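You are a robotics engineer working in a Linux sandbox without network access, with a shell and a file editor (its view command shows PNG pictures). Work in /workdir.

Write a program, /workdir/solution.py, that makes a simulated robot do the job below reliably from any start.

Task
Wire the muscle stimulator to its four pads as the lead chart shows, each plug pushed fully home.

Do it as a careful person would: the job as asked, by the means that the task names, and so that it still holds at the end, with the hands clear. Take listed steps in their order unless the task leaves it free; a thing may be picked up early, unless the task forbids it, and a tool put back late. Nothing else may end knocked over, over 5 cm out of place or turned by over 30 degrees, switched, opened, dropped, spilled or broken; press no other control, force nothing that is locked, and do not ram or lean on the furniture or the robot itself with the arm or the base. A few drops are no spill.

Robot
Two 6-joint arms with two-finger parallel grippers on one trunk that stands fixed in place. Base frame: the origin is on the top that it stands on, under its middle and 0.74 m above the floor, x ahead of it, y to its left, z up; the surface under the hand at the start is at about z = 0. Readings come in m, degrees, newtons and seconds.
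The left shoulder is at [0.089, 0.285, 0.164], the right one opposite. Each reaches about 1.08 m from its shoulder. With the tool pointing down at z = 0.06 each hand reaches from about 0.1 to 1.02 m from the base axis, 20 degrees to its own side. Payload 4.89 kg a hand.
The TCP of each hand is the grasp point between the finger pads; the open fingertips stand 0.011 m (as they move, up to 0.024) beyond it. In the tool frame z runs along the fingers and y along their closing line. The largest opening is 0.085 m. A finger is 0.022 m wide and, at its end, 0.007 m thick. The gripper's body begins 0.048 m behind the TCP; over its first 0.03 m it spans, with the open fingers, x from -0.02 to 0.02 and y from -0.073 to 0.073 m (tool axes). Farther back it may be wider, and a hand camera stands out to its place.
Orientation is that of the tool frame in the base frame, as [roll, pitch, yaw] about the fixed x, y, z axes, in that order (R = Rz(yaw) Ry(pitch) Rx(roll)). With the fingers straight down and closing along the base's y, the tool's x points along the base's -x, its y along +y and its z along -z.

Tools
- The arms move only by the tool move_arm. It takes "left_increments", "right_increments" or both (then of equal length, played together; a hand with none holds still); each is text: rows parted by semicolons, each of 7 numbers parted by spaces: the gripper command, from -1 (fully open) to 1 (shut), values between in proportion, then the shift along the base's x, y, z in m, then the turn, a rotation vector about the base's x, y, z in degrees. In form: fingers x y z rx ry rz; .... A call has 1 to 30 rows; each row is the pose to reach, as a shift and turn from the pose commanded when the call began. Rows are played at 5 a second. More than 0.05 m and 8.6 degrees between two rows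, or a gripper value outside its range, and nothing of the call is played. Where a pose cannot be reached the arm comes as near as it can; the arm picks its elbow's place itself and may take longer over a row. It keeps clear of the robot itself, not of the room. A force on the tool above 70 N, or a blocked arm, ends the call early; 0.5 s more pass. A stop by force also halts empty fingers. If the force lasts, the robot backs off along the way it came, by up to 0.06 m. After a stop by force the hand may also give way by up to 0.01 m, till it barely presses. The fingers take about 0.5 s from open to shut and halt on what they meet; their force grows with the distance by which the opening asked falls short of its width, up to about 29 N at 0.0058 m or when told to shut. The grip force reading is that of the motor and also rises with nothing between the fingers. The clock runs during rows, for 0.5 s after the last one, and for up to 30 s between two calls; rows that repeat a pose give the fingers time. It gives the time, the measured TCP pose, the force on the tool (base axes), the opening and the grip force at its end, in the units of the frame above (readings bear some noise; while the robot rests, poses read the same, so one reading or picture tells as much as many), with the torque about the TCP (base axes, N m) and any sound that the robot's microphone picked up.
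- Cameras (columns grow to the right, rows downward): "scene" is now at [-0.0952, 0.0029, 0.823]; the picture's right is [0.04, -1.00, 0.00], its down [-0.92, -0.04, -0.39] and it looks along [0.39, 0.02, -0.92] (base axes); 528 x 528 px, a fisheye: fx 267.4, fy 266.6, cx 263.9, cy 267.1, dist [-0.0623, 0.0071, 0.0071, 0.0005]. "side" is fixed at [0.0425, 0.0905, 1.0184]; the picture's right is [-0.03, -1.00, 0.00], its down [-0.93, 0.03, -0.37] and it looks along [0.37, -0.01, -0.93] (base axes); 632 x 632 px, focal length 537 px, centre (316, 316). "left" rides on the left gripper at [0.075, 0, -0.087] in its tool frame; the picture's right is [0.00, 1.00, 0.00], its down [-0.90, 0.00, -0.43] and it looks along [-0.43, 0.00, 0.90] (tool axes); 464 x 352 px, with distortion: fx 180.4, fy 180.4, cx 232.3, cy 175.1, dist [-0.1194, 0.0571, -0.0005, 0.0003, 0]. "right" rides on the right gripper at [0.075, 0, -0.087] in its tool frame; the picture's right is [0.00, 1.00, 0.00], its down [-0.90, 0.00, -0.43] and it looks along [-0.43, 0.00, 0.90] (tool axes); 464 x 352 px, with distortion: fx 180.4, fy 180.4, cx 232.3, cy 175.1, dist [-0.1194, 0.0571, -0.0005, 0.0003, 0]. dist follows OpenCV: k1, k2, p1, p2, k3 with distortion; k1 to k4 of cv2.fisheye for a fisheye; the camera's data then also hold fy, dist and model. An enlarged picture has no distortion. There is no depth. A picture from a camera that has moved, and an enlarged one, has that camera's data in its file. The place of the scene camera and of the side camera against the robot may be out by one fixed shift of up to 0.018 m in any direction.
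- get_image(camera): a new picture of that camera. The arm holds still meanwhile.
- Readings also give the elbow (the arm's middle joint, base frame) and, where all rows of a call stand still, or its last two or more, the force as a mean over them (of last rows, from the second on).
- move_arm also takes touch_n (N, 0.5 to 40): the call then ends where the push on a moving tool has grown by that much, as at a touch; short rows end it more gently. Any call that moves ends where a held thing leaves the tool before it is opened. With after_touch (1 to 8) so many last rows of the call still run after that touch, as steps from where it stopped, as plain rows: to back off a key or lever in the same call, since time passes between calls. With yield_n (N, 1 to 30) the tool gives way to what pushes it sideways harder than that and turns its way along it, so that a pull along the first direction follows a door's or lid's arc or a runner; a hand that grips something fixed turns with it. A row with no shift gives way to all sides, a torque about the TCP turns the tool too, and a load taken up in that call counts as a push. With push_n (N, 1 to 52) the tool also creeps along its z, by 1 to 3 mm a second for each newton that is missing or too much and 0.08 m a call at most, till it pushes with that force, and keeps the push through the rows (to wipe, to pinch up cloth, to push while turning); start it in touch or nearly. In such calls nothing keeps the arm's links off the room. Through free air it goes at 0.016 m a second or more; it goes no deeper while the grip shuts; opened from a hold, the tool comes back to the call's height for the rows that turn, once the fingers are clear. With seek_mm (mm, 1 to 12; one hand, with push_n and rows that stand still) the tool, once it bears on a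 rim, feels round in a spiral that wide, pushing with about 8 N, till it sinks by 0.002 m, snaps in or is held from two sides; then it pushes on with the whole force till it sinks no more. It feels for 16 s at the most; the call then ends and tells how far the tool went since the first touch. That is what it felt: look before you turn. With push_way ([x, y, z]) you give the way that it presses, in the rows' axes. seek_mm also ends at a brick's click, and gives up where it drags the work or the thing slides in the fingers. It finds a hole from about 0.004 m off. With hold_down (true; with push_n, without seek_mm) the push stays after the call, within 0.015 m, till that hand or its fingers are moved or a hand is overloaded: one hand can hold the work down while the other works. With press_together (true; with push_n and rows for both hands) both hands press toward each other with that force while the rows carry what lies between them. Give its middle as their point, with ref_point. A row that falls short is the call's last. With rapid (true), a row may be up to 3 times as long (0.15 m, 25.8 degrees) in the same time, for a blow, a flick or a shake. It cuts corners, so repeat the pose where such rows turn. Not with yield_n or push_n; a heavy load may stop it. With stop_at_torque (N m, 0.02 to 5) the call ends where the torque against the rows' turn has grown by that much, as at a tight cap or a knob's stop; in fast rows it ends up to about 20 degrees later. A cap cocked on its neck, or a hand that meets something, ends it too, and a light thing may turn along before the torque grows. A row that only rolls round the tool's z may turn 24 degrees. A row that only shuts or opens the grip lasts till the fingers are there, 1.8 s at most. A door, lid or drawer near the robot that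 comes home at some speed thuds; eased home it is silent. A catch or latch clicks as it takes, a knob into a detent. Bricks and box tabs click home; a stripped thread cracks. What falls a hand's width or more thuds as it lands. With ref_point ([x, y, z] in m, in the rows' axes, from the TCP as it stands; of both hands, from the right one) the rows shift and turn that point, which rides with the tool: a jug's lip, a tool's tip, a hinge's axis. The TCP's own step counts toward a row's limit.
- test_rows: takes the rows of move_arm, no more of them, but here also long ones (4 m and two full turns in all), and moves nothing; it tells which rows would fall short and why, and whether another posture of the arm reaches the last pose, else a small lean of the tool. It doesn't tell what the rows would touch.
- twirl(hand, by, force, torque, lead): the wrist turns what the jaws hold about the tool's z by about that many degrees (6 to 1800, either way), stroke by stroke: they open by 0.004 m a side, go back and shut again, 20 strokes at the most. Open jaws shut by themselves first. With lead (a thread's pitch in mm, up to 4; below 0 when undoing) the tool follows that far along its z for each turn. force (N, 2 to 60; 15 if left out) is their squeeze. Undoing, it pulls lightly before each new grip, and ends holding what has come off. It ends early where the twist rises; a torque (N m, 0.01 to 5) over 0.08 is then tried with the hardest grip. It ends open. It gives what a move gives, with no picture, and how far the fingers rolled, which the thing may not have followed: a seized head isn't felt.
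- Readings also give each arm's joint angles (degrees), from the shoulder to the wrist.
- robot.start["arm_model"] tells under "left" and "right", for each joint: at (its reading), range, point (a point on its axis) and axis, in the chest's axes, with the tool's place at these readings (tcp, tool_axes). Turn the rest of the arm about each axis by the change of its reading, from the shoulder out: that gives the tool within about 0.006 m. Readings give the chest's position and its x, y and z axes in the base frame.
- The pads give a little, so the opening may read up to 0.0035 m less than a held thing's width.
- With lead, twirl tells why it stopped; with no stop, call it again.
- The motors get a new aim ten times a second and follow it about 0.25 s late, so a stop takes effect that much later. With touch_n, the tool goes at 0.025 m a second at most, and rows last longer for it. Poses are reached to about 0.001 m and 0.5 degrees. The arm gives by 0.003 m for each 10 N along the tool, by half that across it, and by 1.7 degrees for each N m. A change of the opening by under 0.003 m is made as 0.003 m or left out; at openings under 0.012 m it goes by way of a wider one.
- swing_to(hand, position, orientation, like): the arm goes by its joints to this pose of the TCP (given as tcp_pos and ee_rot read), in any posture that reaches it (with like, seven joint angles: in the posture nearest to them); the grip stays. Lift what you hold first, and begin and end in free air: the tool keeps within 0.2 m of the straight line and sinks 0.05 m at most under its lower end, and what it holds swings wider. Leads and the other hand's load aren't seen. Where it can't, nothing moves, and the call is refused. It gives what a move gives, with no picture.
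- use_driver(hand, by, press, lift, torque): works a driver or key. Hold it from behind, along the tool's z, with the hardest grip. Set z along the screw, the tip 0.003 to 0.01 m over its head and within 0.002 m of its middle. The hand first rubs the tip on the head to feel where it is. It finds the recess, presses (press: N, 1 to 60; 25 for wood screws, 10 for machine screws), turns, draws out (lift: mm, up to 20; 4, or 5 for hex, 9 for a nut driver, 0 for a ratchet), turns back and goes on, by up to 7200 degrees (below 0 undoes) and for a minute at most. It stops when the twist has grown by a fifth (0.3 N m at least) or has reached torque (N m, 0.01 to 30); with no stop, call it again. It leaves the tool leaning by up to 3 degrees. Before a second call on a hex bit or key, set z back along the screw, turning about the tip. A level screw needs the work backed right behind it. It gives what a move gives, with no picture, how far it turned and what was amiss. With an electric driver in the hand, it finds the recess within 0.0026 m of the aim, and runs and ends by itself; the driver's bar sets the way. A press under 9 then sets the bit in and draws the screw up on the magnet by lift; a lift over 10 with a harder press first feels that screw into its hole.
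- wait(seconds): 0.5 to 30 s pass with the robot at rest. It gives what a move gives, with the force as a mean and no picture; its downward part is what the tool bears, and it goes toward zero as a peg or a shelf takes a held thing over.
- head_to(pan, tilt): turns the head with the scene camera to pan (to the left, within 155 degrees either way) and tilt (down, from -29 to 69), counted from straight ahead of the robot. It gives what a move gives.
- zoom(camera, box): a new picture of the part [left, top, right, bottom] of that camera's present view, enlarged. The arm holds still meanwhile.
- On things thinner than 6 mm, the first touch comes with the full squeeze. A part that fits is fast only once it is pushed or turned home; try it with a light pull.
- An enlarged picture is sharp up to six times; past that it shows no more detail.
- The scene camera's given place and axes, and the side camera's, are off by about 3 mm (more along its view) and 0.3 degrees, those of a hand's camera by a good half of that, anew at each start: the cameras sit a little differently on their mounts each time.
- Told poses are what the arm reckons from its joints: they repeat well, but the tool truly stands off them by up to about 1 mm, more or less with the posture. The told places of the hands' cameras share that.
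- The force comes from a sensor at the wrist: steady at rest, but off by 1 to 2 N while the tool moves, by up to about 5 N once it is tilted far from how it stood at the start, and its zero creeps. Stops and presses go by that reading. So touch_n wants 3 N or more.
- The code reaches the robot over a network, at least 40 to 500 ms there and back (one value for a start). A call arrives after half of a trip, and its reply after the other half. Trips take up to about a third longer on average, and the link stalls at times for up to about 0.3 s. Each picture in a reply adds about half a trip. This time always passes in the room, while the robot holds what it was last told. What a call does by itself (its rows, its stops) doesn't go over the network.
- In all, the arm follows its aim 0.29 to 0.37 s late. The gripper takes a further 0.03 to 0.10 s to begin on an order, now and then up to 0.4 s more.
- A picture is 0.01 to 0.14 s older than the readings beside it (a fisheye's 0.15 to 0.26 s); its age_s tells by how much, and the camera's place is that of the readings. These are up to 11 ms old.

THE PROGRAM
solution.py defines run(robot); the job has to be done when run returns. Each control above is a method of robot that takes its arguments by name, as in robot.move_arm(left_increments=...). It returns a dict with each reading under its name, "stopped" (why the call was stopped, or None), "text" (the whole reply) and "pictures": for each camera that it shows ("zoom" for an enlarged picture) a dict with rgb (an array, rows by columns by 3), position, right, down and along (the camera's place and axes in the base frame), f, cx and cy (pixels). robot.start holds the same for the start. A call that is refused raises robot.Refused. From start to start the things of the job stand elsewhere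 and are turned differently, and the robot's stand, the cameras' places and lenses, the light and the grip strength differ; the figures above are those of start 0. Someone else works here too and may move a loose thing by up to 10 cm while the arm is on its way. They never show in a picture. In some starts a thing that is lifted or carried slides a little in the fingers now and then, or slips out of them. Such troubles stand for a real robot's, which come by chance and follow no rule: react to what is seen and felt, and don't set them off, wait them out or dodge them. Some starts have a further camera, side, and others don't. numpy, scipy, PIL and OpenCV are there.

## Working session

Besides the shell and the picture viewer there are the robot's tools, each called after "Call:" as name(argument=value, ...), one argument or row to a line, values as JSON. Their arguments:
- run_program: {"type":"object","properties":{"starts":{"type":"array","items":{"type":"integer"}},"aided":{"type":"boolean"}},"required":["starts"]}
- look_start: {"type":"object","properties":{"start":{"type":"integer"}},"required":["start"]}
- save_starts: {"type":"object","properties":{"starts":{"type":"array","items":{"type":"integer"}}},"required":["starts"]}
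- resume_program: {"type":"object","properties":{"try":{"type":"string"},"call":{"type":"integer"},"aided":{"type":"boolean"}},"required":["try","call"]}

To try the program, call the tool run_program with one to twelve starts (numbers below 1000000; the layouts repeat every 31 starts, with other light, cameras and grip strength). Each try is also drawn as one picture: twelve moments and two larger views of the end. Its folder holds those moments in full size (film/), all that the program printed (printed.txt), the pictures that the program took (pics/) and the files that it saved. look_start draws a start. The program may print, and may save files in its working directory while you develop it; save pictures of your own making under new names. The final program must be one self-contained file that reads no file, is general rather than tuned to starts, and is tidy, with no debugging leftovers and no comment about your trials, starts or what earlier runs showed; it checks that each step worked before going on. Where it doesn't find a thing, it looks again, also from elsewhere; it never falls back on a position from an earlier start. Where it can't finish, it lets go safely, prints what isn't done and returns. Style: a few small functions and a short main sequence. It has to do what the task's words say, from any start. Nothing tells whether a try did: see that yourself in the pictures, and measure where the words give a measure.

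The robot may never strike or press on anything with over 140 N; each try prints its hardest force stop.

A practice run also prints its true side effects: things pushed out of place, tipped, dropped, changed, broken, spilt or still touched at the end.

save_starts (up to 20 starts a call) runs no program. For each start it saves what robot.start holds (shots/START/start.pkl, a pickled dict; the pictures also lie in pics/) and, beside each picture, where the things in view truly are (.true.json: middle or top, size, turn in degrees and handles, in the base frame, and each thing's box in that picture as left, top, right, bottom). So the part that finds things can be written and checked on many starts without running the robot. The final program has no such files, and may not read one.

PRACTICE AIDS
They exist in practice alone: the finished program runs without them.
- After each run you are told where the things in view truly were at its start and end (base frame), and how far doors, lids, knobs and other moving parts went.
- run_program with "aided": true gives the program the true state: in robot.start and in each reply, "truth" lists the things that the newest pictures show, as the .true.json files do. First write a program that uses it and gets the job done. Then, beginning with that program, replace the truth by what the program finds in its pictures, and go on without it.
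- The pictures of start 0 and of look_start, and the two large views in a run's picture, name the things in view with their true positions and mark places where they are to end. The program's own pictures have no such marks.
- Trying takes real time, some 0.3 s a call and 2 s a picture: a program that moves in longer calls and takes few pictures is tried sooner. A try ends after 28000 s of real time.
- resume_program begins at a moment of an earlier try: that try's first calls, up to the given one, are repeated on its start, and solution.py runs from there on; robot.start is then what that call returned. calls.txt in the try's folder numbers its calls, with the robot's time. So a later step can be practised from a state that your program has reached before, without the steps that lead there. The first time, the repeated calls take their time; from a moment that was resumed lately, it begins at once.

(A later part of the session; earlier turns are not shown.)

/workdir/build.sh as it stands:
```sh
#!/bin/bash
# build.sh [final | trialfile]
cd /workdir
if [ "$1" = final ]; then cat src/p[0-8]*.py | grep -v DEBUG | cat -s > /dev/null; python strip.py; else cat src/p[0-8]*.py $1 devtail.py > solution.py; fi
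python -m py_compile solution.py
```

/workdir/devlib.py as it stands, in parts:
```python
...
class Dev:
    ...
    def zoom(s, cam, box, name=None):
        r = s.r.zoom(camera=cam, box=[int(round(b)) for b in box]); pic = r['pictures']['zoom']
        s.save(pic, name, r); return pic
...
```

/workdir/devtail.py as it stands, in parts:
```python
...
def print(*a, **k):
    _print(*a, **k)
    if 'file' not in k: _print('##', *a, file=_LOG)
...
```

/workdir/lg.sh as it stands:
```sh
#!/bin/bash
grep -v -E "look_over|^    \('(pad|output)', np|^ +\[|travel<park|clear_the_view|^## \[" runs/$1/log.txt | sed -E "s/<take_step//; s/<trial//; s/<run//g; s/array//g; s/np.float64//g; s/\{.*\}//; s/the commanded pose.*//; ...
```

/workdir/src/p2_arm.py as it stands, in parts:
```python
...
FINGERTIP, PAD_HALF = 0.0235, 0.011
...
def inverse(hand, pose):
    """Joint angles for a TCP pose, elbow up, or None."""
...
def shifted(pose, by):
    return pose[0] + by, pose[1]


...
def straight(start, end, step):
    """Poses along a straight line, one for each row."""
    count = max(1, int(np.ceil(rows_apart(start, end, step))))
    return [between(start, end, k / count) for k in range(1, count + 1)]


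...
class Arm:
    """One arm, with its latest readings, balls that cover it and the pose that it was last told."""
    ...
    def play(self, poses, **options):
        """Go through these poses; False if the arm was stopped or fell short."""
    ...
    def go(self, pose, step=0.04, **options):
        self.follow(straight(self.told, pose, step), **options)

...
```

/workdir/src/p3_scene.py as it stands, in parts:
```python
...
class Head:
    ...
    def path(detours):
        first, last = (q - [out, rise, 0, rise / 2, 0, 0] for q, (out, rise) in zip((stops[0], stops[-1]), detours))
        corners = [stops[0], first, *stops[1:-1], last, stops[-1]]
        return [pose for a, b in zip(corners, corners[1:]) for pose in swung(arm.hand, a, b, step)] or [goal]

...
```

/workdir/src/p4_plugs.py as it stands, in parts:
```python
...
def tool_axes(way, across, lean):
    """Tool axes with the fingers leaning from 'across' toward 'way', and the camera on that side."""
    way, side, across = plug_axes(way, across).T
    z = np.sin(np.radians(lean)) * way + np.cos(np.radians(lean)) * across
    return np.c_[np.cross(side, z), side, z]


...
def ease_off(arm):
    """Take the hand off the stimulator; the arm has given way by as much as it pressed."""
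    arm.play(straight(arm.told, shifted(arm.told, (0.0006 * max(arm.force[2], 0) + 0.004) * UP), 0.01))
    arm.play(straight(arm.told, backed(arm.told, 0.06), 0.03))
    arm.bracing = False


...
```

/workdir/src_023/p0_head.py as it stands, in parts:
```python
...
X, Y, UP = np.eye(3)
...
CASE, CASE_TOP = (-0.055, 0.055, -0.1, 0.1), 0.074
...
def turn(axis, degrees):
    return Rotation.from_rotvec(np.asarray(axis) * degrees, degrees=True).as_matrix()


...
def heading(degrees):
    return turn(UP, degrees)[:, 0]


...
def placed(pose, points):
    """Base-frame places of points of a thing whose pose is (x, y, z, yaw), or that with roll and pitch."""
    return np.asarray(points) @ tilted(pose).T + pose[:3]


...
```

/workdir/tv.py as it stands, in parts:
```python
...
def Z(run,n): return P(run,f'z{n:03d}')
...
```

```bash
cd /workdir; ./lg.sh 024_start10 200 | sed -n 1,75p
```

```text
8 z002 look<look_at_chart<read_wiring scene real 13
11 z005 look<read_wiring scene real 18
15 t25 travel<carry<calibrate r [ 0.1736 -0.0376  0.2253] [177, 40, -92] F [1.8, -0.2, 1.1] w 0.0265 0.1   
16 t26 travel<carry<calibrate r [ 0.1732 -0.0449  0.2019] [180, 42, -90] F [1.6, -0.2, 1.1] w 0.0265 0.1   
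17 z009 look<carry<calibrate right real 27
    ('flat', (0.95), ([ 0.2098, -0.0043, -0.0025, -1.3589, -0.2113, -0.332 ]))
19 z010 look<calibrate scene real 31
    ('flat', (1.0), ([ 0.205 , -0.0117,  0.0149, -1.3675, -0.1397,  0.1525]))
    ('shift', ([ 0.0048,  0.0073, -0.0149]))
    ('pinch', 'left', ([0.189, 0.262, 0.   , 0.   ]), (180, 35), ([0.124, 0.259]), 'output')
    ('landing', (([ 0.2, -0.2,  0. , 15. ]), 180), (0.06506919393998976))
    ('work', 'green', ['pad', 'output'], 'move_lead', ([0.189, 0.262, 0.   , 0.   ]), '')
23 t41 travel<pinch<move_lead l [0.2446 0.2623 0.0996] [180, -35, -180] F [0.7, -0.8, 0.6] w 0.0195 0.0   
24 z014 look<sight<pinch left real 43
25 t43 come_down<pinch<move_lead l [0.2015 0.2555 0.0445] [180, -35, -177] F [0.5, -0.2, 1.0] w 0.0195 0.0   
26 t45 come_down<pinch<move_lead l [0.1949 0.2559 0.0262] [-180, -35, -177] F [0.8, -0.4, 1.9] w 0.0195 0.0   row 6 (left hand): TOUCH; the c
27 t46 grip<take<pinch l [0.195  0.2559 0.0263] [-180, -35, -177] F [0.7, -0.2, 1.5] w 0.002 29.8   
28 t51 travel<tip_up<spy r [0.2655 0.1375 0.3478] [166, -17, 136] F [0.3, -0.2, 0.6] w 0.0125 0.1   
29 t54 travel<tip_up<spy r [0.3648 0.1062 0.1998] [180, -30, 84] F [1.1, -0.5, 1.3] w 0.0125 0.0   
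30 z015 look<tip_up<spy right real 63
    ('flat', (0.93), ([ 0.3695,  0.1925, -0.0048, -5.5687,  0.4729,  0.0405]))
31 t56 tip_up<spy<move_lead r [0.3606 0.1024 0.1198] [180, -30, 85] F [0.9, -0.4, 1.0] w 0.0125 0.1   
32 t59 bear_down<tip_up<spy r [0.3602 0.1021 0.1002] [180, -31, 85] F [-8.4, -6.6, 48.8] w 0.0094 6.2   
33 t63 tip_up<spy<move_lead r [0.3614 0.0918 0.1004] [180, -33, 85] F [2.1, -0.3, 3.5] w 0.0121 0.0   row 9 (right hand): the held thing left the tool; 
34 z016 spy<move_lead right real 82
## tipped []
35 t70 move_lead l [0.2482 0.2587 0.133 ] [-180, -33, -177] F [0.5, -0.2, 0.7] w 0.002 30.0   row 6 (left hand): TOUCH; the c
36 t75 move_lead l [0.195  0.2559 0.0409] [-180, -35, -177] F [0.6, -0.8, 0.7] w 0.002 29.8   
37 t76 grip<let_go<move_lead l [0.195  0.2559 0.0409] [-180, -35, -177] F [0.6, -0.5, 0.6] w 0.0261 0.0   
38 t78 let_go<move_lead l [0.2176 0.2577 0.134 ] [-180, -35, -177] F [0.5, -0.2, 0.5] w 0.0261 0.1   
39 t81 move_lead r [0.3624 0.1054 0.1004] [179, -33, 85] F [1.5, -0.2, 0.6] w 0.0125 0.1   
40 t82 ease_off<move_lead r [0.3624 0.1052 0.1047] [179, -33, 85] F [0.9, -0.4, 0.3] w 0.0125 0.0   
41 t83 ease_off<move_lead r [0.3593 0.0726 0.1553] [179, -33, 85] F [1.2, 0.0, 0.4] w 0.0125 0.1   
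## green lead: it does not come up freely
    ('pinch', 'left', ([0.234, 0.28 , 0.   , 0.   ]), (180, 20), ([0.1318, 0.2588]), 'output')
    ('landing', (([ 0.2, -0.2,  0. , 15. ]), 180), (0.10437621488258124))
    ('work', 'green', ['pad', 'output'], 'move_lead', ([0.234, 0.28 , 0.   , 0.   ]), '')
48 t104 travel<pinch<move_lead l [0.2624 0.2802 0.1105] [-180, -20, 180] F [0.9, -0.1, 0.0] w 0.0199 0.1   
49 z020 look<sight<pinch left real 134
50 t106 come_down<pinch<move_lead l [0.2443 0.2678 0.0464] [-180, -20, 180] F [0.3, 0.1, 0.8] w 0.0199 0.0   
51 t109 come_down<pinch<move_lead l [0.2414 0.2678 0.0267] [180, -20, -180] F [0.2, 0.3, 1.2] w 0.0199 0.1   row 6 (left hand): TOUCH; the c
52 t110 grip<take<pinch l [0.2414 0.2678 0.0266] [180, -20, -180] F [0.3, -0.6, 0.2] w 0.002 29.8   
53 t115 travel<tip_up<spy r [0.2641 0.1378 0.3475] [166, -17, 136] F [0.4, -0.2, 0.7] w 0.0125 0.1   
54 t118 travel<tip_up<spy r [0.3626 0.1059 0.1997] [-180, -30, 84] F [0.8, -0.4, 0.2] w 0.0125 0.1   
55 z021 look<tip_up<spy right real 156
    ('flat', (0.94), ([ 0.3679,  0.1924, -0.0048, -4.7077,  0.4421,  0.0535]))
56 t120 tip_up<spy<move_lead r [0.3606 0.1024 0.1204] [180, -30, 85] F [0.9, 0.0, 1.1] w 0.0125 0.0   
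57 t123 bear_down<tip_up<spy r [0.3606 0.1021 0.1003] [180, -31, 86] F [-6.4, -5.8, 50.0] w 0.0101 6.5   
58 t126 tip_up<spy<move_lead r [0.3615 0.0954 0.1006] [180, -33, 86] F [0.9, -1.3, 1.4] w 0.0117 0.0   row 9 (right hand): the held thing left the tool; 
59 z022 spy<move_lead right real 175
## tipped []
60 t129 move_lead l [0.2541 0.2675 0.0586] [180, -20, -180] F [0.2, -0.6, -0.3] w 0.002 29.7   row 2 (left hand): TOUCH; the c
61 t131 move_lead l [0.2443 0.2674 0.0461] [180, -20, -180] F [1.6, -0.1, -0.6] w 0.002 30.0   row 2 (left hand): TOUCH; the c
62 t132 grip<let_go<move_lead l [0.2443 0.2674 0.0461] [180, -20, -180] F [0.2, -0.2, 0.3] w 0.0261 0.2   
63 t134 let_go<move_lead l [0.2578 0.2673 0.1438] [180, -20, -180] F [0.0, 0.1, 0.0] w 0.0265 0.0   
64 t137 move_lead r [0.3622 0.1114 0.1005] [179, -33, 86] F [0.9, -0.3, 0.5] w 0.0117 0.0   
65 t138 ease_off<move_lead r [0.3621 0.1114 0.1044] [179, -33, 86] F [1.3, -0.2, 0.1] w 0.0117 0.1   
66 t140 ease_off<move_lead r [0.3595 0.0786 0.155 ] [179, -33, 86] F [1.4, 0.0, 0.4] w 0.0117 0.1   
## green lead: it does not come up freely
    ('pinch', 'left', ([  0.267,   0.286,   0.   , 150.   ]), (0, 20), ([0.1402, 0.2588]), 'output')
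    ('landing', (([ 0.2, -0.2,  0. , 15. ]), 180), (0.1297170138854619))
    ('work', 'green', ['pad', 'output'], 'move_lead', ([  0.267,   0.286,   0.   , 150.   ]), '')
73 t161 travel<pinch<move_lead l [0.2908 0.272  0.1107] [180, -20, 150] F [-0.1, -0.6, 0.2] w 0.0199 0.1   
74 z026 look<sight<pinch left real 210
75 t163 come_down<pinch<move_lead l [0.2601 0.2733 0.0465] [180, -20, 156] F [0.0, -0.1, 0.8] w 0.0199 0.0   
76 t165 come_down<pinch<move_lead l [0.2572 0.2748 0.0265] [180, -20, 156] F [0.6, -0.5, 1.1] w 0.0199 0.1   row 6 (left hand): TOUCH; the c
77 t167 grip<take<pinch l [0.2571 0.2747 0.0265] [180, -20, 156] F [-0.4, -0.7, 0.4] w 0.002 29.5   
78 t172 travel<tip_up<spy r [0.2381 0.1078 0.4043] [163, -17, 136] F [0.5, -0.6, 0.3] w 0.0117 0.1   
79 t175 travel<tip_up<spy r [0.3606 0.1065 0.1996] [-180, -30, 84] F [1.0, 0.2, 0.6] w 0.0117 0.1   
80 z027 look<tip_up<spy right real 229
    ('flat', (0.94), ([ 0.3666,  0.1919, -0.0047, -3.8898,  0.4783,  0.0334]))
81 t177 tip_up<spy<move_lead r [0.3605 0.1022 0.1199] [-180, -30, 86] F [1.0, -0.4, 0.5] w 0.0117 0.1   
82 t180 bear_down<tip_up<spy r [0.3608 0.1017 0.1005] [180, -31, 86] F [-5.9, -4.9, 50.2] w 0.0129 3.3   
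83 t183 tip_up<spy<move_lead r [0.3616 0.0944 0.1004] [180, -33, 86] F [2.2, -1.3, 2.9] w 0.0121 0.1   row 8 (right hand): the held thing left the tool; 
84 z028 spy<move_lead right real 244
```

```bash
cd /workdir && ./lg.sh 024_start2 200 | sed -n 12,75p;  ./lg.sh 024_start11 200 | sed -n 12,75p
```

```text
25 t51 travel<slide_back l [0.2145 0.5996 0.1163] [135, -11, 9] F [0.4, -0.8, 0.0] w 0.0 20.3   
26 t52 travel<slide_back l [0.2339 0.5586 0.0789] [130, -7, 6] F [0.3, -0.8, -0.8] w 0.0 20.6   
27 t56 slide_back l [0.2439 0.5131 0.0418] [130, -8, 6] F [0.4, -0.4, -0.5] w 0.0 20.6   
28 t59 slide_back l [0.2757 0.5114 0.0414] [130, -8, 6] F [0.1, -1.4, -0.6] w 0.0 20.3   row 13 (left hand): TOUCH; the 
29 t62 slide_back l [0.2938 0.5115 0.0433] [129, -7, 6] F [-11.2, 0.9, 0.3] w 0.0 16.4   
30 t64 grip<let_go<withdraw l [0.2936 0.5114 0.0434] [129, -7, 6] F [-0.4, -2.0, -0.1] w 0.026 0.2   
31 t65 let_go<withdraw l [0.2899 0.5403 0.1286] [130, -8, 6] F [0.7, -1.5, -0.9] w 0.026 0.1   
    ('pinch', 'left', ([  0.225,   0.61 ,   0.   , 170.   ]), (0, 20), ([0.1841, 0.6154]), 'output')
    ('landing', (([ 0.14,  0.02,  0.  , 15.  ]), 180), (0.041274628515341076))
    ('work', 'green', ['pad', 'output'], 'move_lead', ([  0.225,   0.61 ,   0.   , 170.   ]), '')
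38 t86 travel<pinch<move_lead l [0.4004 0.4673 0.2623] [176, -14, 152] F [-0.1, 0.3, 0.5] w 0.02 0.1   
39 t89 travel<pinch<move_lead l [0.2536 0.6047 0.1108] [-180, -20, 170] F [0.4, 0.0, 0.5] w 0.02 0.0   
40 z017 look<sight<pinch left real 88
41 t91 come_down<pinch<move_lead l [0.2248 0.6073 0.0462] [180, -20, 173] F [0.3, 0.7, 1.1] w 0.02 0.0   
42 t93 come_down<pinch<move_lead l [0.2211 0.6081 0.0262] [180, -20, 173] F [-0.1, -0.7, 5.2] w 0.02 1.1   
43 t94 grip<take<pinch l [0.2208 0.6079 0.0263] [-180, -20, 173] F [0.1, -3.5, 8.3] w 0.0024 25.5   
44 t100 travel<tip_up<spy r [0.4289 0.1648 0.5075] [162, -17, 136] F [1.0, 0.0, -0.5] w 0.0116 0.1 oF [0.6, -2.0, 7.1]  
45 t105 travel<tip_up<spy r [0.3577 0.4018 0.1998] [180, -30, 112] F [2.4, 0.8, -1.4] w 0.0116 0.0 oF [1.2, -0.9, 6.8]  
46 z018 look<tip_up<spy right real 115
    ('flat', (0.94), ([ 0.3648,  0.4959,  0.0024, -2.1549,  0.3353, -0.0699]))
47 t107 tip_up<spy<move_lead r [0.3621 0.4056 0.1205] [180, -30, 113] F [2.1, 0.7, -1.2] w 0.0116 0.1 oF [1.1, -0.9, 7.1]  
48 t110 bear_down<tip_up<spy r [0.3627 0.4057 0.1001] [180, -31, 113] F [-2.2, -6.6, 44.7] w 0.0127 3.8 oF [1.9, -0.7, 5.0]  
49 t113 tip_up<spy<move_lead r [0.359  0.3971 0.0997] [178, -33, 114] F [-8.4, 23.2, 45.0] w 0.0076 0.9 oF [0.9, -0.3, 5.3]  
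50 z019 spy<move_lead right real 137
## tipped []
51 t137 move_lead l [0.2533 0.6079 0.5918] [180, -1, 173] F [0.2, -0.1, -1.2] w 0.0028 21.5 oF [-7.1, 19.6, 45.4]  
52 t139 move_lead l [0.2534 0.6074 0.62  ] [180, 0, 173] F [-0.2, 0.1, -0.9] w 0.0028 21.5 oF [-7.2, 19.8, 45.4]  
53 t142 move_lead r [0.3639 0.3989 0.1   ] [180, -30, 113] F [-2.9, -18.4, 48.8] w 0.0104 7.7   
54 t144 ease_off<move_lead r [0.3616 0.4017 0.1051] [180, -30, 113] F [2.3, 0.6, -2.0] w 0.0116 0.1   row 4 (right hand): the held thing left the tool; 
55 t146 ease_off<move_lead r [0.3733 0.3734 0.1564] [180, -30, 113] F [2.2, 1.5, -1.9] w 0.0116 0.0   
58 t160 move_lead l [0.1513 0.1424 0.5526] [180, 0, -169] F [-0.2, 0.8, -0.6] w 0.0028 21.5   
59 t165 move_lead l [0.3483 0.0911 0.2658] [180, 0, -165] F [-0.1, 0.2, -0.3] w 0.0028 21.5   
60 t169 move_lead l [0.1883 0.002  0.0368] [180, 0, -165] F [0.8, 0.3, 0.7] w 0.0028 21.3   
61 t170 grip<let_go<move_lead l [0.1882 0.0021 0.0364] [180, 0, -165] F [0.0, 0.3, 0.2] w 0.026 0.0   
62 t172 let_go<move_lead l [0.1882 0.0022 0.136 ] [180, 0, -165] F [0.2, 0.6, -0.8] w 0.026 0.0   
25 t42 travel<slide_back r [0.2227 0.3822 0.1063] [-170, -12, -2] F [0.7, -0.4, 0.2] w 0.0 18.3   
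26 t45 slide_back r [0.2354 0.3923 0.0484] [-170, -12, -2] F [1.0, -0.5, -0.2] w 0.0 18.3   
27 t48 slide_back r [0.2661 0.3922 0.048 ] [-170, -12, -2] F [-0.4, -0.4, 0.2] w 0.0 18.8   row 13 (right hand): TOUCH; the
28 t51 slide_back r [0.2885 0.3926 0.0486] [-170, -11, -2] F [-8.2, 0.8, -0.2] w 0.0 15.5   
29 t52 grip<let_go<withdraw r [0.2881 0.3926 0.0487] [-170, -11, -2] F [0.4, -0.8, 0.2] w 0.0259 0.0   
30 t54 let_go<withdraw r [0.2843 0.3858 0.1496] [-170, -12, -2] F [0.7, -0.6, -0.7] w 0.0259 0.0   
    ('pinch', 'left', ([  0.2475,   0.43  ,   0.    , 170.    ]), (0, 20), ([0.2081, 0.4369]), 'output')
    ('landing', (([   0.42,    0.14,    0.  , -105.  ]), 180), (0.04001784058953241))
    ('work', 'green', ['pad', 'output'], 'move_lead', ([  0.2475,   0.43  ,   0.    , 170.    ]), '')
36 t71 travel<pinch<move_lead l [0.3092 0.3925 0.165 ] [179, -18, 164] F [-0.7, -0.2, 0.2] w 0.0199 0.0   
37 t72 travel<pinch<move_lead l [0.2758 0.4249 0.1101] [180, -20, 170] F [-1.2, -1.2, 0.7] w 0.0199 0.1   
38 z017 look<sight<pinch left real 78
39 t73 come_down<pinch<move_lead l [0.2467 0.4257 0.046 ] [180, -20, 170] F [-1.1, -0.7, 1.5] w 0.0199 0.1   
40 t76 come_down<pinch<move_lead l [0.243  0.4266 0.0264] [180, -20, 170] F [-0.9, -0.3, 1.2] w 0.0199 0.0   row 6 (left hand): TOUCH; the c
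41 t77 grip<take<pinch l [0.2438 0.4267 0.0271] [180, -20, 170] F [1.4, -0.2, 2.8] w 0.0035 21.1   
42 t82 travel<tip_up<spy r [0.3592 0.1379 0.5052] [152, -15, 141] F [1.7, -1.2, 0.4] w 0.0119 0.1   
43 t86 travel<tip_up<spy r [0.4805 0.2226 0.2588] [177, -47, 81] F [2.7, -1.5, 0.3] w 0.0119 0.0   
44 t88 travel<tip_up<spy r [0.3588 0.2991 0.1986] [180, -45, 90] F [3.1, -1.5, 1.2] w 0.0119 0.0   
45 z018 look<tip_up<spy right real 110
    ('flat', (0.91), ([ 0.3599,  0.3945, -0.0002,  0.0305,  0.2798, -0.0151]))
46 t90 tip_up<spy<move_lead r [0.3588 0.2978 0.1189] [180, -45, 90] F [3.2, -1.0, 0.7] w 0.0119 0.1   
47 t92 bear_down<tip_up<spy r [0.3592 0.2972 0.0982] [179, -47, 91] F [-1.0, -5.1, 47.2] w 0.0123 1.3   
48 t95 tip_up<spy<move_lead r [0.3592 0.2879 0.0982] [179, -49, 91] F [1.6, 22.0, 49.8] w 0.0119 0.5   
49 z019 spy<move_lead right real 125
## tipped []
50 t118 move_lead l [0.3261 0.4256 0.5918] [-180, -1, 170] F [-0.1, 0.1, -0.2] w 0.0028 20.1 oF [2.2, 24.2, 49.1]  
51 t120 move_lead l [0.3291 0.426  0.62  ] [-180, 0, 170] F [0.0, 0.0, -0.3] w 0.0028 21.0 oF [2.6, 24.2, 49.7]  
52 t122 move_lead r [0.3596 0.2931 0.098 ] [180, -48, 91] F [-2.5, -7.3, 50.1] w 0.0129 2.1   
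53 t124 ease_off<move_lead r [0.3596 0.2942 0.1072] [180, -45, 90] F [2.4, -1.3, 0.3] w 0.0119 0.0   
54 t125 ease_off<move_lead r [0.3591 0.2516 0.1494] [180, -45, 90] F [2.6, -2.6, 0.6] w 0.0119 0.2   
57 t137 move_lead l [0.4318 0.0672 0.4325] [-180, 0, 75] F [0.0, 0.6, 0.8] w 0.0028 20.7   
58 t142 move_lead l [0.3633 0.0461 0.1066] [-180, 0, 75] F [-0.6, 0.2, 0.4] w 0.0024 22.1   
59 t144 move_lead l [0.3808 0.1089 0.0368] [-180, 0, 75] F [-0.4, -0.8, 2.2] w 0.0028 20.8   
60 t145 grip<let_go<move_lead l [0.3806 0.109  0.0357] [-180, 0, 75] F [-0.1, -0.4, 0.7] w 0.0259 0.0   
61 t146 let_go<move_lead l [0.3801 0.1092 0.136 ] [180, 0, 75] F [0.3, 0.6, -0.3] w 0.0259 0.0   
```

```bash
cd /workdir && cat > t9.py <<'E'


def trial(robot):
    arm = Arm(robot, 'right')
    def truth():
        out = robot.zoom(camera='right', box=[0, 0, 464, 352])
        return [(t['centre'], t['yaw'], t['tilt'], t['foot_top_z']) for t in out.get('truth', []) if 'stim' in t['name']]
    case = np.array([0.3695, 0.1925, 0, -5.57])
    along, inward = heading(case[3]), heading(case[3] + 90)
    for name, opening, yaw, lean, roll, d in (('A', 0, -90, 20, 0, 0.010), ('B', 0, 0, 30, 20, 0.010), ('C', 0.03, 0, 30, 0, 0.010)):
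        R = turn(inward, roll) @ turn(along, lean) @ tool_axes(turn(UP, yaw) @ inward, -UP, 0)
        corners = np.array([[x, y * (opening / 2 + 0.007), FINGERTIP] for x in (-PAD_HALF, PAD_HALF) for y in (-1, 1)]) @ R.T
        low = corners[corners[:, 2] < corners[:, 2].min() + 0.0005].mean(0)
        pose = placed(case, [0, -0.1 + d, CASE_TOP + 0.02]) - low, R
        arm.opening = opening
        arm.go(shifted(pose, 0.03 * UP), 0.02)
        arm.go(pose, 0.02)
        arm.play([arm.told] * 8, push_n=52, push_way=[0, 0, -1], hold_down=True)
        print(name, 'pressed', arm.pose[0] + low, truth())
        total = 0
        for step in (0.008, 0.005, 0.004, 0.004):
            arm.play(straight(arm.told, shifted(arm.told, -step * inward), 0.002)); total += step
            print(name, total, arm.pose[0] + arm.pose[1] @ R.T @ low, arm.force, truth())
            if arm.stopped: break
        arm.play(straight(arm.told, shifted(arm.told, 0.6 * total * inward), 0.002))
        ease_off(arm)
E
./build.sh t9.py
```

```text
(no output)
```

Call:
resume_program(
  try="024_start10",
  call=31,
  aided=true,
)

```text
start 10: the program crashed; ended at 58 s after 1 calls; force stops 0; side effects: stim green lead is still touched; picture: runs/025_start10/film.png
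truly, at the start (base frame, m): red lead middle [0.502, -0.214, 0.002]; red plug middle [0.353, -0.201, 0.006], turned -86.0 degrees; red plug middle [0.357, -0.247, 0.006], turned -86.0 degrees; blue lead middle [0.463, -0.289, 0.002]; blue plug middle [0.313, -0.283, 0.006], turned -84.0 degrees; blue plug middle [0.319, -0.328, 0.006], turned -84.0 degrees; yellow lead middle [0.398, 0.402, 0.002]; yellow plug middle [0.28, 0.493, 0.006], turned -119.0 degrees; yellow plug middle [0.257, 0.453, 0.006], turned -119.0 degrees; green lead middle [0.268, 0.283, 0.002]; green plug middle [0.12, 0.299, 0.006], turned -87.0 degrees; green plug middle [0.122, 0.252, 0.006], turned -87.0 degrees; lead chart middle [0.578, 0.022, 0.089], turned -72.0 degrees; muscle stimulator middle [0.371, 0.191, 0.038], turned -96.0 degrees; pad board middle [0.207, -0.01, 0.014], turned -91.0 degrees
truly, at the end (base frame, m): red lead middle [0.502, -0.214, 0.002]; red plug middle [0.353, -0.201, 0.006], turned -86.0 degrees; red plug middle [0.357, -0.247, 0.006], turned -86.0 degrees; blue lead middle [0.463, -0.289, 0.002]; blue plug middle [0.313, -0.283, 0.006], turned -84.0 degrees; blue plug middle [0.319, -0.328, 0.006], turned -84.0 degrees; yellow lead middle [0.398, 0.402, 0.002]; yellow plug middle [0.28, 0.493, 0.006], turned -119.0 degrees; yellow plug middle [0.257, 0.453, 0.006], turned -119.0 degrees; green lead middle [0.268, 0.283, 0.002]; green plug middle [0.12, 0.299, 0.006], turned -87.0 degrees; green plug middle [0.122, 0.252, 0.006], turned -88.0 degrees; muscle stimulator middle [0.371, 0.191, 0.038], turned -96.0 degrees; pad board middle [0.207, -0.01, 0.014], turned -91.0 degrees; lead chart middle [0.578, 0.022, 0.089], turned -72.0 degrees
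Traceback (most recent call last):
  File "solution.py", line 1730, in run
    _run(_Spy(robot))
    ~~~~^^^^^^^^^^^^^
  File "solution.py", line 1685, in trial
    arm.go(shifted(pose, 0.03 * UP), 0.02)
    ~~~~~~^^^^^^^^^^^^^^^^^^^^^^^^^^^^^^^^
  File "solution.py", line 590, in go
    self.follow(straight(self.told, pose, step), **options)
    ~~~~~~~~~~~^^^^^^^^^^^^^^^^^^^^^^^^^^^^^^^^^^^^^^^^^^^^
  File "solution.py", line 587, in follow
    raise Trouble(f'the {self.hand} arm did not get there: {self.stopped}')
<run_path>.Trouble: the right arm did not get there: None
```

```bash
cd /workdir && cat runs/025_start10/log.txt
```

```text
1 t58 trial<run<<module> r [0.3615 0.1016 0.1314] [-166, -22, 45] F [1.1, 0.3, 0.3] w 0.0 21.9   
```

```bash
cd /workdir && cat > /tmp/d.py <<'E'
import sys; sys.path.insert(0,'/workdir')
from tv import *
case = np.array([0.3695, 0.1925, 0, -5.57])
along, inward = heading(case[3]), heading(case[3] + 90)
for name, opening, yaw, lean, roll, d in (('A', 0, -90, 20, 0, 0.010), ('A2', 0, 90, 20, 0, 0.010), ('B', 0, 0, 30, 20, 0.010), ('C', 0.03, 0, 30, 0, 0.010)):
    R = turn(inward, roll) @ turn(along, lean) @ tool_axes(turn(UP, yaw) @ inward, -UP, 0)
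    pose = placed(case, [0, -0.1 + d, CASE_TOP + 0.04]), R
    print(name,R[:,2].round(2).tolist(),inverse('right',pose))
print(Z('024_start10',15)['read'])
E
python /tmp/d.py
```

```text
A [0.03, 0.34, -0.94] [  41.7   16.2  114.7  145.8   76.6 -130.9]
A2 [0.03, 0.34, -0.94] [ 41.7  16.2 114.7 145.8  76.6  49.1]
B [-0.25, 0.53, -0.81] [ 33.2  18.  114.9 138.7  54.9 136. ]
C [0.05, 0.5, -0.87] [ 38.6  15.9 121.  158.9  69.  138.3]
{'stopped': None, 'text': "t: 53.8\nleft_tcp_pos: [0.195, 0.2559, 0.0263]\nleft_ee_rot: [-179.7, -35.1, -177.0]\nleft_wrist_force: [0.8, -0.3, 1.4]\nleft_wrist_torque: [0.04, -0.04, -0.01]\nleft_width: 0.002\nleft_finger_force: 30.0\nleft_joint angles: [4.4, -5.8, 0.0, 146.9, 106.3, 85.4, 6.1]\nleft_elbow: [0.017, 0.4161, 0.5871]\nright_tcp_pos: [0.3648, 0.1062, 0.1998]\nright_ee_rot: [179.9, -30.3, 84.1]\nright_wrist_force: [1.1, -0.5, 1.3]\nright_wrist_torque: [-0.04, 0.09, 0.08]\nright_width: 0.0125\nright_finger_force: 0.0\nright_joint angles: [38.7, 8.1, 0.0, 115.0, 145.5, 69.1, 138.8]\nright_elbow: [0.1021, -0.3769, 0.585]\nright joints allow a turn about the tool's z of: [30.0, -310.0]\nchest position: [-0.0001, -0.0, 0.1642]\nchest axes: [[1.0, 0.0, 0.0], [0.0, 1.0, 0.0], [0.0, 0.0, 1.0]]\nhead pan, tilt: [-0.1, 66.9]", 't': 53.8, 'left_tcp_pos': [0.195, 0.2559, 0.0263], 'left_ee_rot': [-179.7, -35.1, -177.0], 'left_wrist_force': [0.8, -0.3, 1.4], 'left_wrist_torque': [0.04, -0.04, -0.01], 'left_width': 0.002, 'left_finger_force': 30.0, 'left_joint angles': [4.4, -5.8, 0.0, 146.9, 106.3, 85.4, 6.1], 'left_elbow': [0.017, 0.4161, 0.5871], 'right_tcp_pos': [0.3648, 0.1062, 0.1998], 'right_ee_rot': [179.9, -30.3, 84.1], 'right_wrist_force': [1.1, -0.5, 1.3], 'right_wrist_torque': [-0.04, 0.09, 0.08], 'right_width': 0.0125, 'right_finger_force':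 0.0, 'right_joint angles': [38.7, 8.1, 0.0, 115.0, 145.5, 69.1, 138.8], 'right_elbow': [0.1021, -0.3769, 0.585], "right joints allow a turn about the tool's z of": [30.0, -310.0], 'chest position': [-0.0001, -0.0, 0.1642], 'chest axes': [[1.0, 0.0, 0.0], [0.0, 1.0, 0.0], [0.0, 0.0, 1.0]], 'head pan, tilt': [-0.1, 66.9]}
```

```bash
cd /workdir && sed -i "s/('A', 0, -90,/('A', 0, 90,/" t9.py && ./build.sh t9.py
```

```text
(no output)
```

Call:
resume_program(
  try="024_start10",
  call=31,
  aided=true,
)

```text
start 10: the program ran to its end; ended at 121 s after 45 calls; force stops 0; side effects: stim green lead is still touched; picture: runs/026_start10/film.png
truly, at the start (base frame, m): red lead middle [0.502, -0.214, 0.002]; red plug middle [0.353, -0.201, 0.006], turned -86.0 degrees; red plug middle [0.357, -0.247, 0.006], turned -86.0 degrees; blue lead middle [0.463, -0.289, 0.002]; blue plug middle [0.313, -0.283, 0.006], turned -84.0 degrees; blue plug middle [0.319, -0.328, 0.006], turned -84.0 degrees; yellow lead middle [0.398, 0.402, 0.002]; yellow plug middle [0.28, 0.493, 0.006], turned -119.0 degrees; yellow plug middle [0.257, 0.453, 0.006], turned -119.0 degrees; green lead middle [0.268, 0.283, 0.002]; green plug middle [0.12, 0.299, 0.006], turned -87.0 degrees; green plug middle [0.122, 0.252, 0.006], turned -87.0 degrees; lead chart middle [0.578, 0.022, 0.089], turned -72.0 degrees; muscle stimulator middle [0.371, 0.191, 0.038], turned -96.0 degrees; pad board middle [0.207, -0.01, 0.014], turned -91.0 degrees
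truly, at the end (base frame, m): red lead middle [0.502, -0.214, 0.002]; red plug middle [0.353, -0.201, 0.006], turned -86.0 degrees; red plug middle [0.357, -0.247, 0.006], turned -86.0 degrees; blue lead middle [0.463, -0.289, 0.002]; blue plug middle [0.313, -0.283, 0.006], turned -84.0 degrees; blue plug middle [0.319, -0.328, 0.006], turned -84.0 degrees; yellow lead middle [0.398, 0.402, 0.002]; yellow plug middle [0.257, 0.453, 0.006], turned -119.0 degrees; green lead middle [0.268, 0.283, 0.002]; green plug middle [0.12, 0.299, 0.006], turned -87.0 degrees; green plug middle [0.122, 0.252, 0.006], turned -88.0 degrees; muscle stimulator middle [0.37, 0.19, 0.038], turned -95.0 degrees; pad board middle [0.207, -0.01, 0.014], turned -91.0 degrees; lead chart middle [0.578, 0.022, 0.089], turned -72.0 degrees
A pressed [0.3607 0.1034 0.073 ] [([0.371, 0.191, 0.038], -96.0, 0, [0.0, 0.075])]
A 0.008 [0.361  0.1035 0.0728] [-6.2 18.3 48.8] [([0.371, 0.191, 0.038], -96.0, 1, [0.0, 0.076])]
A 0.013000000000000001 [0.3611 0.1018 0.0728] [-3.1 27.4 47.3] [([0.371, 0.191, 0.038], -96.0, 1, [0.0, 0.076])]
A 0.017 [0.3611 0.0967 0.0729] [-2.4 24.5 47.4] [([0.37, 0.189, 0.042], -96.0, 3, [0.0, 0.084])]
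A 0.021 [0.3605 0.0918 0.0729] [-1.9 21.2 48. ] [([0.37, 0.186, 0.047], -96.0, 6, [-0.001, 0.095])]
B pressed [0.3613 0.1031 0.0727] [([0.371, 0.19, 0.038], -96.0, 0, [0.0, 0.076])]
B 0.008 [0.3612 0.1035 0.0728] [-5.9 21.6 48. ] [([0.371, 0.19, 0.038], -96.0, 1, [0.0, 0.076])]
B 0.013000000000000001 [0.361  0.1    0.0729] [-2.7 25.6 50.2] [([0.37, 0.189, 0.041], -96.0, 2, [0.0, 0.082])]
B 0.017 [0.3609 0.0945 0.0728] [-3.1 20.8 50.2] [([0.37, 0.186, 0.048], -96.0, 7, [-0.001, 0.096])]
B 0.021 [0.3603 0.0897 0.0728] [-4.1 17.5 50.9] [([0.37, 0.183, 0.053], -96.0, 10, [-0.001, 0.107])]
C pressed [0.3609 0.1036 0.073 ] [([0.371, 0.19, 0.038], -96.0, 0, [0.0, 0.076])]
C 0.008 [0.3614 0.1015 0.0739] [-2.9 13.5 54.8] [([0.371, 0.19, 0.038], -96.0, 0, [0.0, 0.076])]
C 0.013000000000000001 [0.3613 0.0995 0.0741] [-0.5 25.3 51.5] [([0.371, 0.19, 0.039], -96.0, 1, [0.0, 0.078])]
C 0.017 [0.3608 0.0945 0.074 ] [-0.4 21.8 51.9] [([0.37, 0.187, 0.044], -96.0, 5, [0.0, 0.089])]
C 0.021 [0.3605 0.0892 0.0736] [-0.8 17.6 52.6] [([0.37, 0.183, 0.051], -96.0, 9, [-0.001, 0.102])]
```

```bash
cd /workdir && grep -v " z0" runs/026_start10/log.txt | sed -E 's/<run<<module>//; s/<trial<run//' | cut -c1-200
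```

```text
1 t60 trial r [0.3605 0.1019 0.1481] [160, 0, 174] F [0.7, -0.2, -0.1] w 0.0 21.9   
2 t61 trial r [0.3608 0.102  0.1189] [160, 0, 174] F [0.8, 0.0, 0.5] w 0.0 21.9   
3 t64 trial r [0.3606 0.1019 0.0975] [159, 0, 174] F [-9.5, -8.3, 50.9] w 0.0 21.1   
## A pressed [0.3607 0.1034 0.073 ] [([0.371, 0.191, 0.038], -96.0, 0, [0.0, 0.075])]
5 t66 trial r [0.3607 0.1009 0.0972] [157, 0, 174] F [-6.2, 18.3, 48.8] w 0.0 21.7   
## A 0.008 [0.361  0.1035 0.0728] [-6.2 18.3 48.8] [([0.371, 0.191, 0.038], -96.0, 1, [0.0, 0.076])]
7 t68 trial r [0.3608 0.099  0.0972] [157, 0, 175] F [-3.1, 27.4, 47.3] w 0.0 21.1   
## A 0.013000000000000001 [0.3611 0.1018 0.0728] [-3.1 27.4 47.3] [([0.371, 0.191, 0.038], -96.0, 1, [0.0, 0.076])]
9 t70 trial r [0.3607 0.0939 0.0973] [157, 0, 175] F [-2.4, 24.5, 47.4] w 0.0 20.9   
## A 0.017 [0.3611 0.0967 0.0729] [-2.4 24.5 47.4] [([0.37, 0.189, 0.042], -96.0, 3, [0.0, 0.084])]
11 t72 trial r [0.36   0.0891 0.0973] [157, 0, 174] F [-1.9, 21.2, 48.0] w 0.0 21.6   
## A 0.021 [0.3605 0.0918 0.0729] [-1.9 21.2 48. ] [([0.37, 0.186, 0.047], -96.0, 6, [-0.001, 0.095])]
13 t75 trial r [0.3612 0.0966 0.0974] [158, 0, 174] F [-6.2, 5.6, 50.2] w 0.0 21.1   
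14 t77 ease_off r [0.3593 0.0932 0.1085] [160, 0, 174] F [0.5, -0.1, 0.0] w 0.0 22.3   
15 t78 ease_off r [0.3579 0.0725 0.1651] [160, 0, 174] F [0.5, 0.1, 0.2] w 0.0 21.6   
16 t82 trial r [0.3636 0.1007 0.1504] [-157, -28, 73] F [0.4, -0.7, 0.9] w 0.0 21.4   
17 t83 trial r [0.363  0.1009 0.121 ] [-157, -28, 73] F [0.6, -0.8, 1.0] w 0.0 21.0   
18 t86 trial r [0.3633 0.1007 0.0994] [-156, -29, 73] F [-10.5, -6.1, 52.2] w 0.0 21.4   
## B pressed [0.3613 0.1031 0.0727] [([0.371, 0.19, 0.038], -96.0, 0, [0.0, 0.076])]
20 t88 trial r [0.3633 0.0997 0.0993] [-156, -31, 73] F [-5.9, 21.6, 48.0] w 0.0 21.3   
## B 0.008 [0.3612 0.1035 0.0728] [-5.9 21.6 48. ] [([0.371, 0.19, 0.038], -96.0, 1, [0.0, 0.076])]
22 t90 trial r [0.363  0.0961 0.0994] [-156, -31, 73] F [-2.7, 25.6, 50.2] w 0.0 21.1   
## B 0.013000000000000001 [0.361  0.1    0.0729] [-2.7 25.6 50.2] [([0.37, 0.189, 0.041], -96.0, 2, [0.0, 0.082])]
24 t92 trial r [0.3629 0.0907 0.0993] [-156, -31, 73] F [-3.1, 20.8, 50.2] w 0.0 21.9   
## B 0.017 [0.3609 0.0945 0.0728] [-3.1 20.8 50.2] [([0.37, 0.186, 0.048], -96.0, 7, [-0.001, 0.096])]
26 t94 trial r [0.3623 0.086  0.0993] [-156, -31, 73] F [-4.1, 17.5, 50.9] w 0.0 21.0   
## B 0.021 [0.3603 0.0897 0.0728] [-4.1 17.5 50.9] [([0.37, 0.183, 0.053], -96.0, 10, [-0.001, 0.107])]
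28 t97 trial r [0.3634 0.0976 0.0993] [-156, -31, 73] F [-3.8, 15.5, 48.6] w 0.0 21.5   
29 t98 ease_off r [0.3625 0.092  0.1123] [-157, -28, 73] F [0.0, -0.5, 0.5] w 0.0 21.5   
30 t100 ease_off r [0.377  0.0607 0.1607] [-157, -28, 73] F [1.4, 0.1, 0.9] w 0.0 21.5   
31 t101 trial r [0.3605 0.1008 0.1498] [180, -30, 84] F [0.7, -0.6, 0.4] w 0.03 0.1   
32 t103 trial r [0.3607 0.1006 0.1201] [-180, -30, 84] F [0.8, -0.1, 0.8] w 0.03 0.0   
33 t106 trial r [0.3607 0.1014 0.0989] [180, -31, 84] F [-5.2, -4.6, 50.6] w 0.0339 2.7   
## C pressed [0.3609 0.1036 0.073 ] [([0.371, 0.19, 0.038], -96.0, 0, [0.0, 0.076])]
35 t109 trial r [0.361  0.0982 0.0996] [180, -32, 84] F [-2.9, 13.5, 54.8] w 0.0285 6.8   
## C 0.008 [0.3614 0.1015 0.0739] [-2.9 13.5 54.8] [([0.371, 0.19, 0.038], -96.0, 0, [0.0, 0.076])]
37 t111 trial r [0.3609 0.0959 0.0998] [180, -33, 84] F [-0.5, 25.3, 51.5] w 0.0273 3.8   
## C 0.013000000000000001 [0.3613 0.0995 0.0741] [-0.5 25.3 51.5] [([0.371, 0.19, 0.039], -96.0, 1, [0.0, 0.078])]
39 t113 trial r [0.3604 0.091  0.0997] [180, -33, 84] F [-0.4, 21.8, 51.9] w 0.0273 4.3   
## C 0.017 [0.3608 0.0945 0.074 ] [-0.4 21.8 51.9] [([0.37, 0.187, 0.044], -96.0, 5, [0.0, 0.089])]
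41 t115 trial r [0.3601 0.0859 0.0993] [180, -32, 84] F [-0.8, 17.6, 52.6] w 0.0277 4.7   
## C 0.021 [0.3605 0.0892 0.0736] [-0.8 17.6 52.6] [([0.37, 0.183, 0.051], -96.0, 9, [-0.001, 0.102])]
43 t118 trial r [0.3612 0.0961 0.0997] [180, -32, 84] F [-1.1, 8.9, 53.7] w 0.0277 5.2   
44 t119 ease_off r [0.3593 0.0923 0.1121] [180, -30, 84] F [0.8, -0.3, 0.6] w 0.03 0.1   row 4 (right hand): the held thing left the tool; the commanded pose is now the
45 t121 ease_off r [0.3559 0.0625 0.164 ] [180, -30, 84] F [0.4, 0.0, 0.4] w 0.03 0.1   
```

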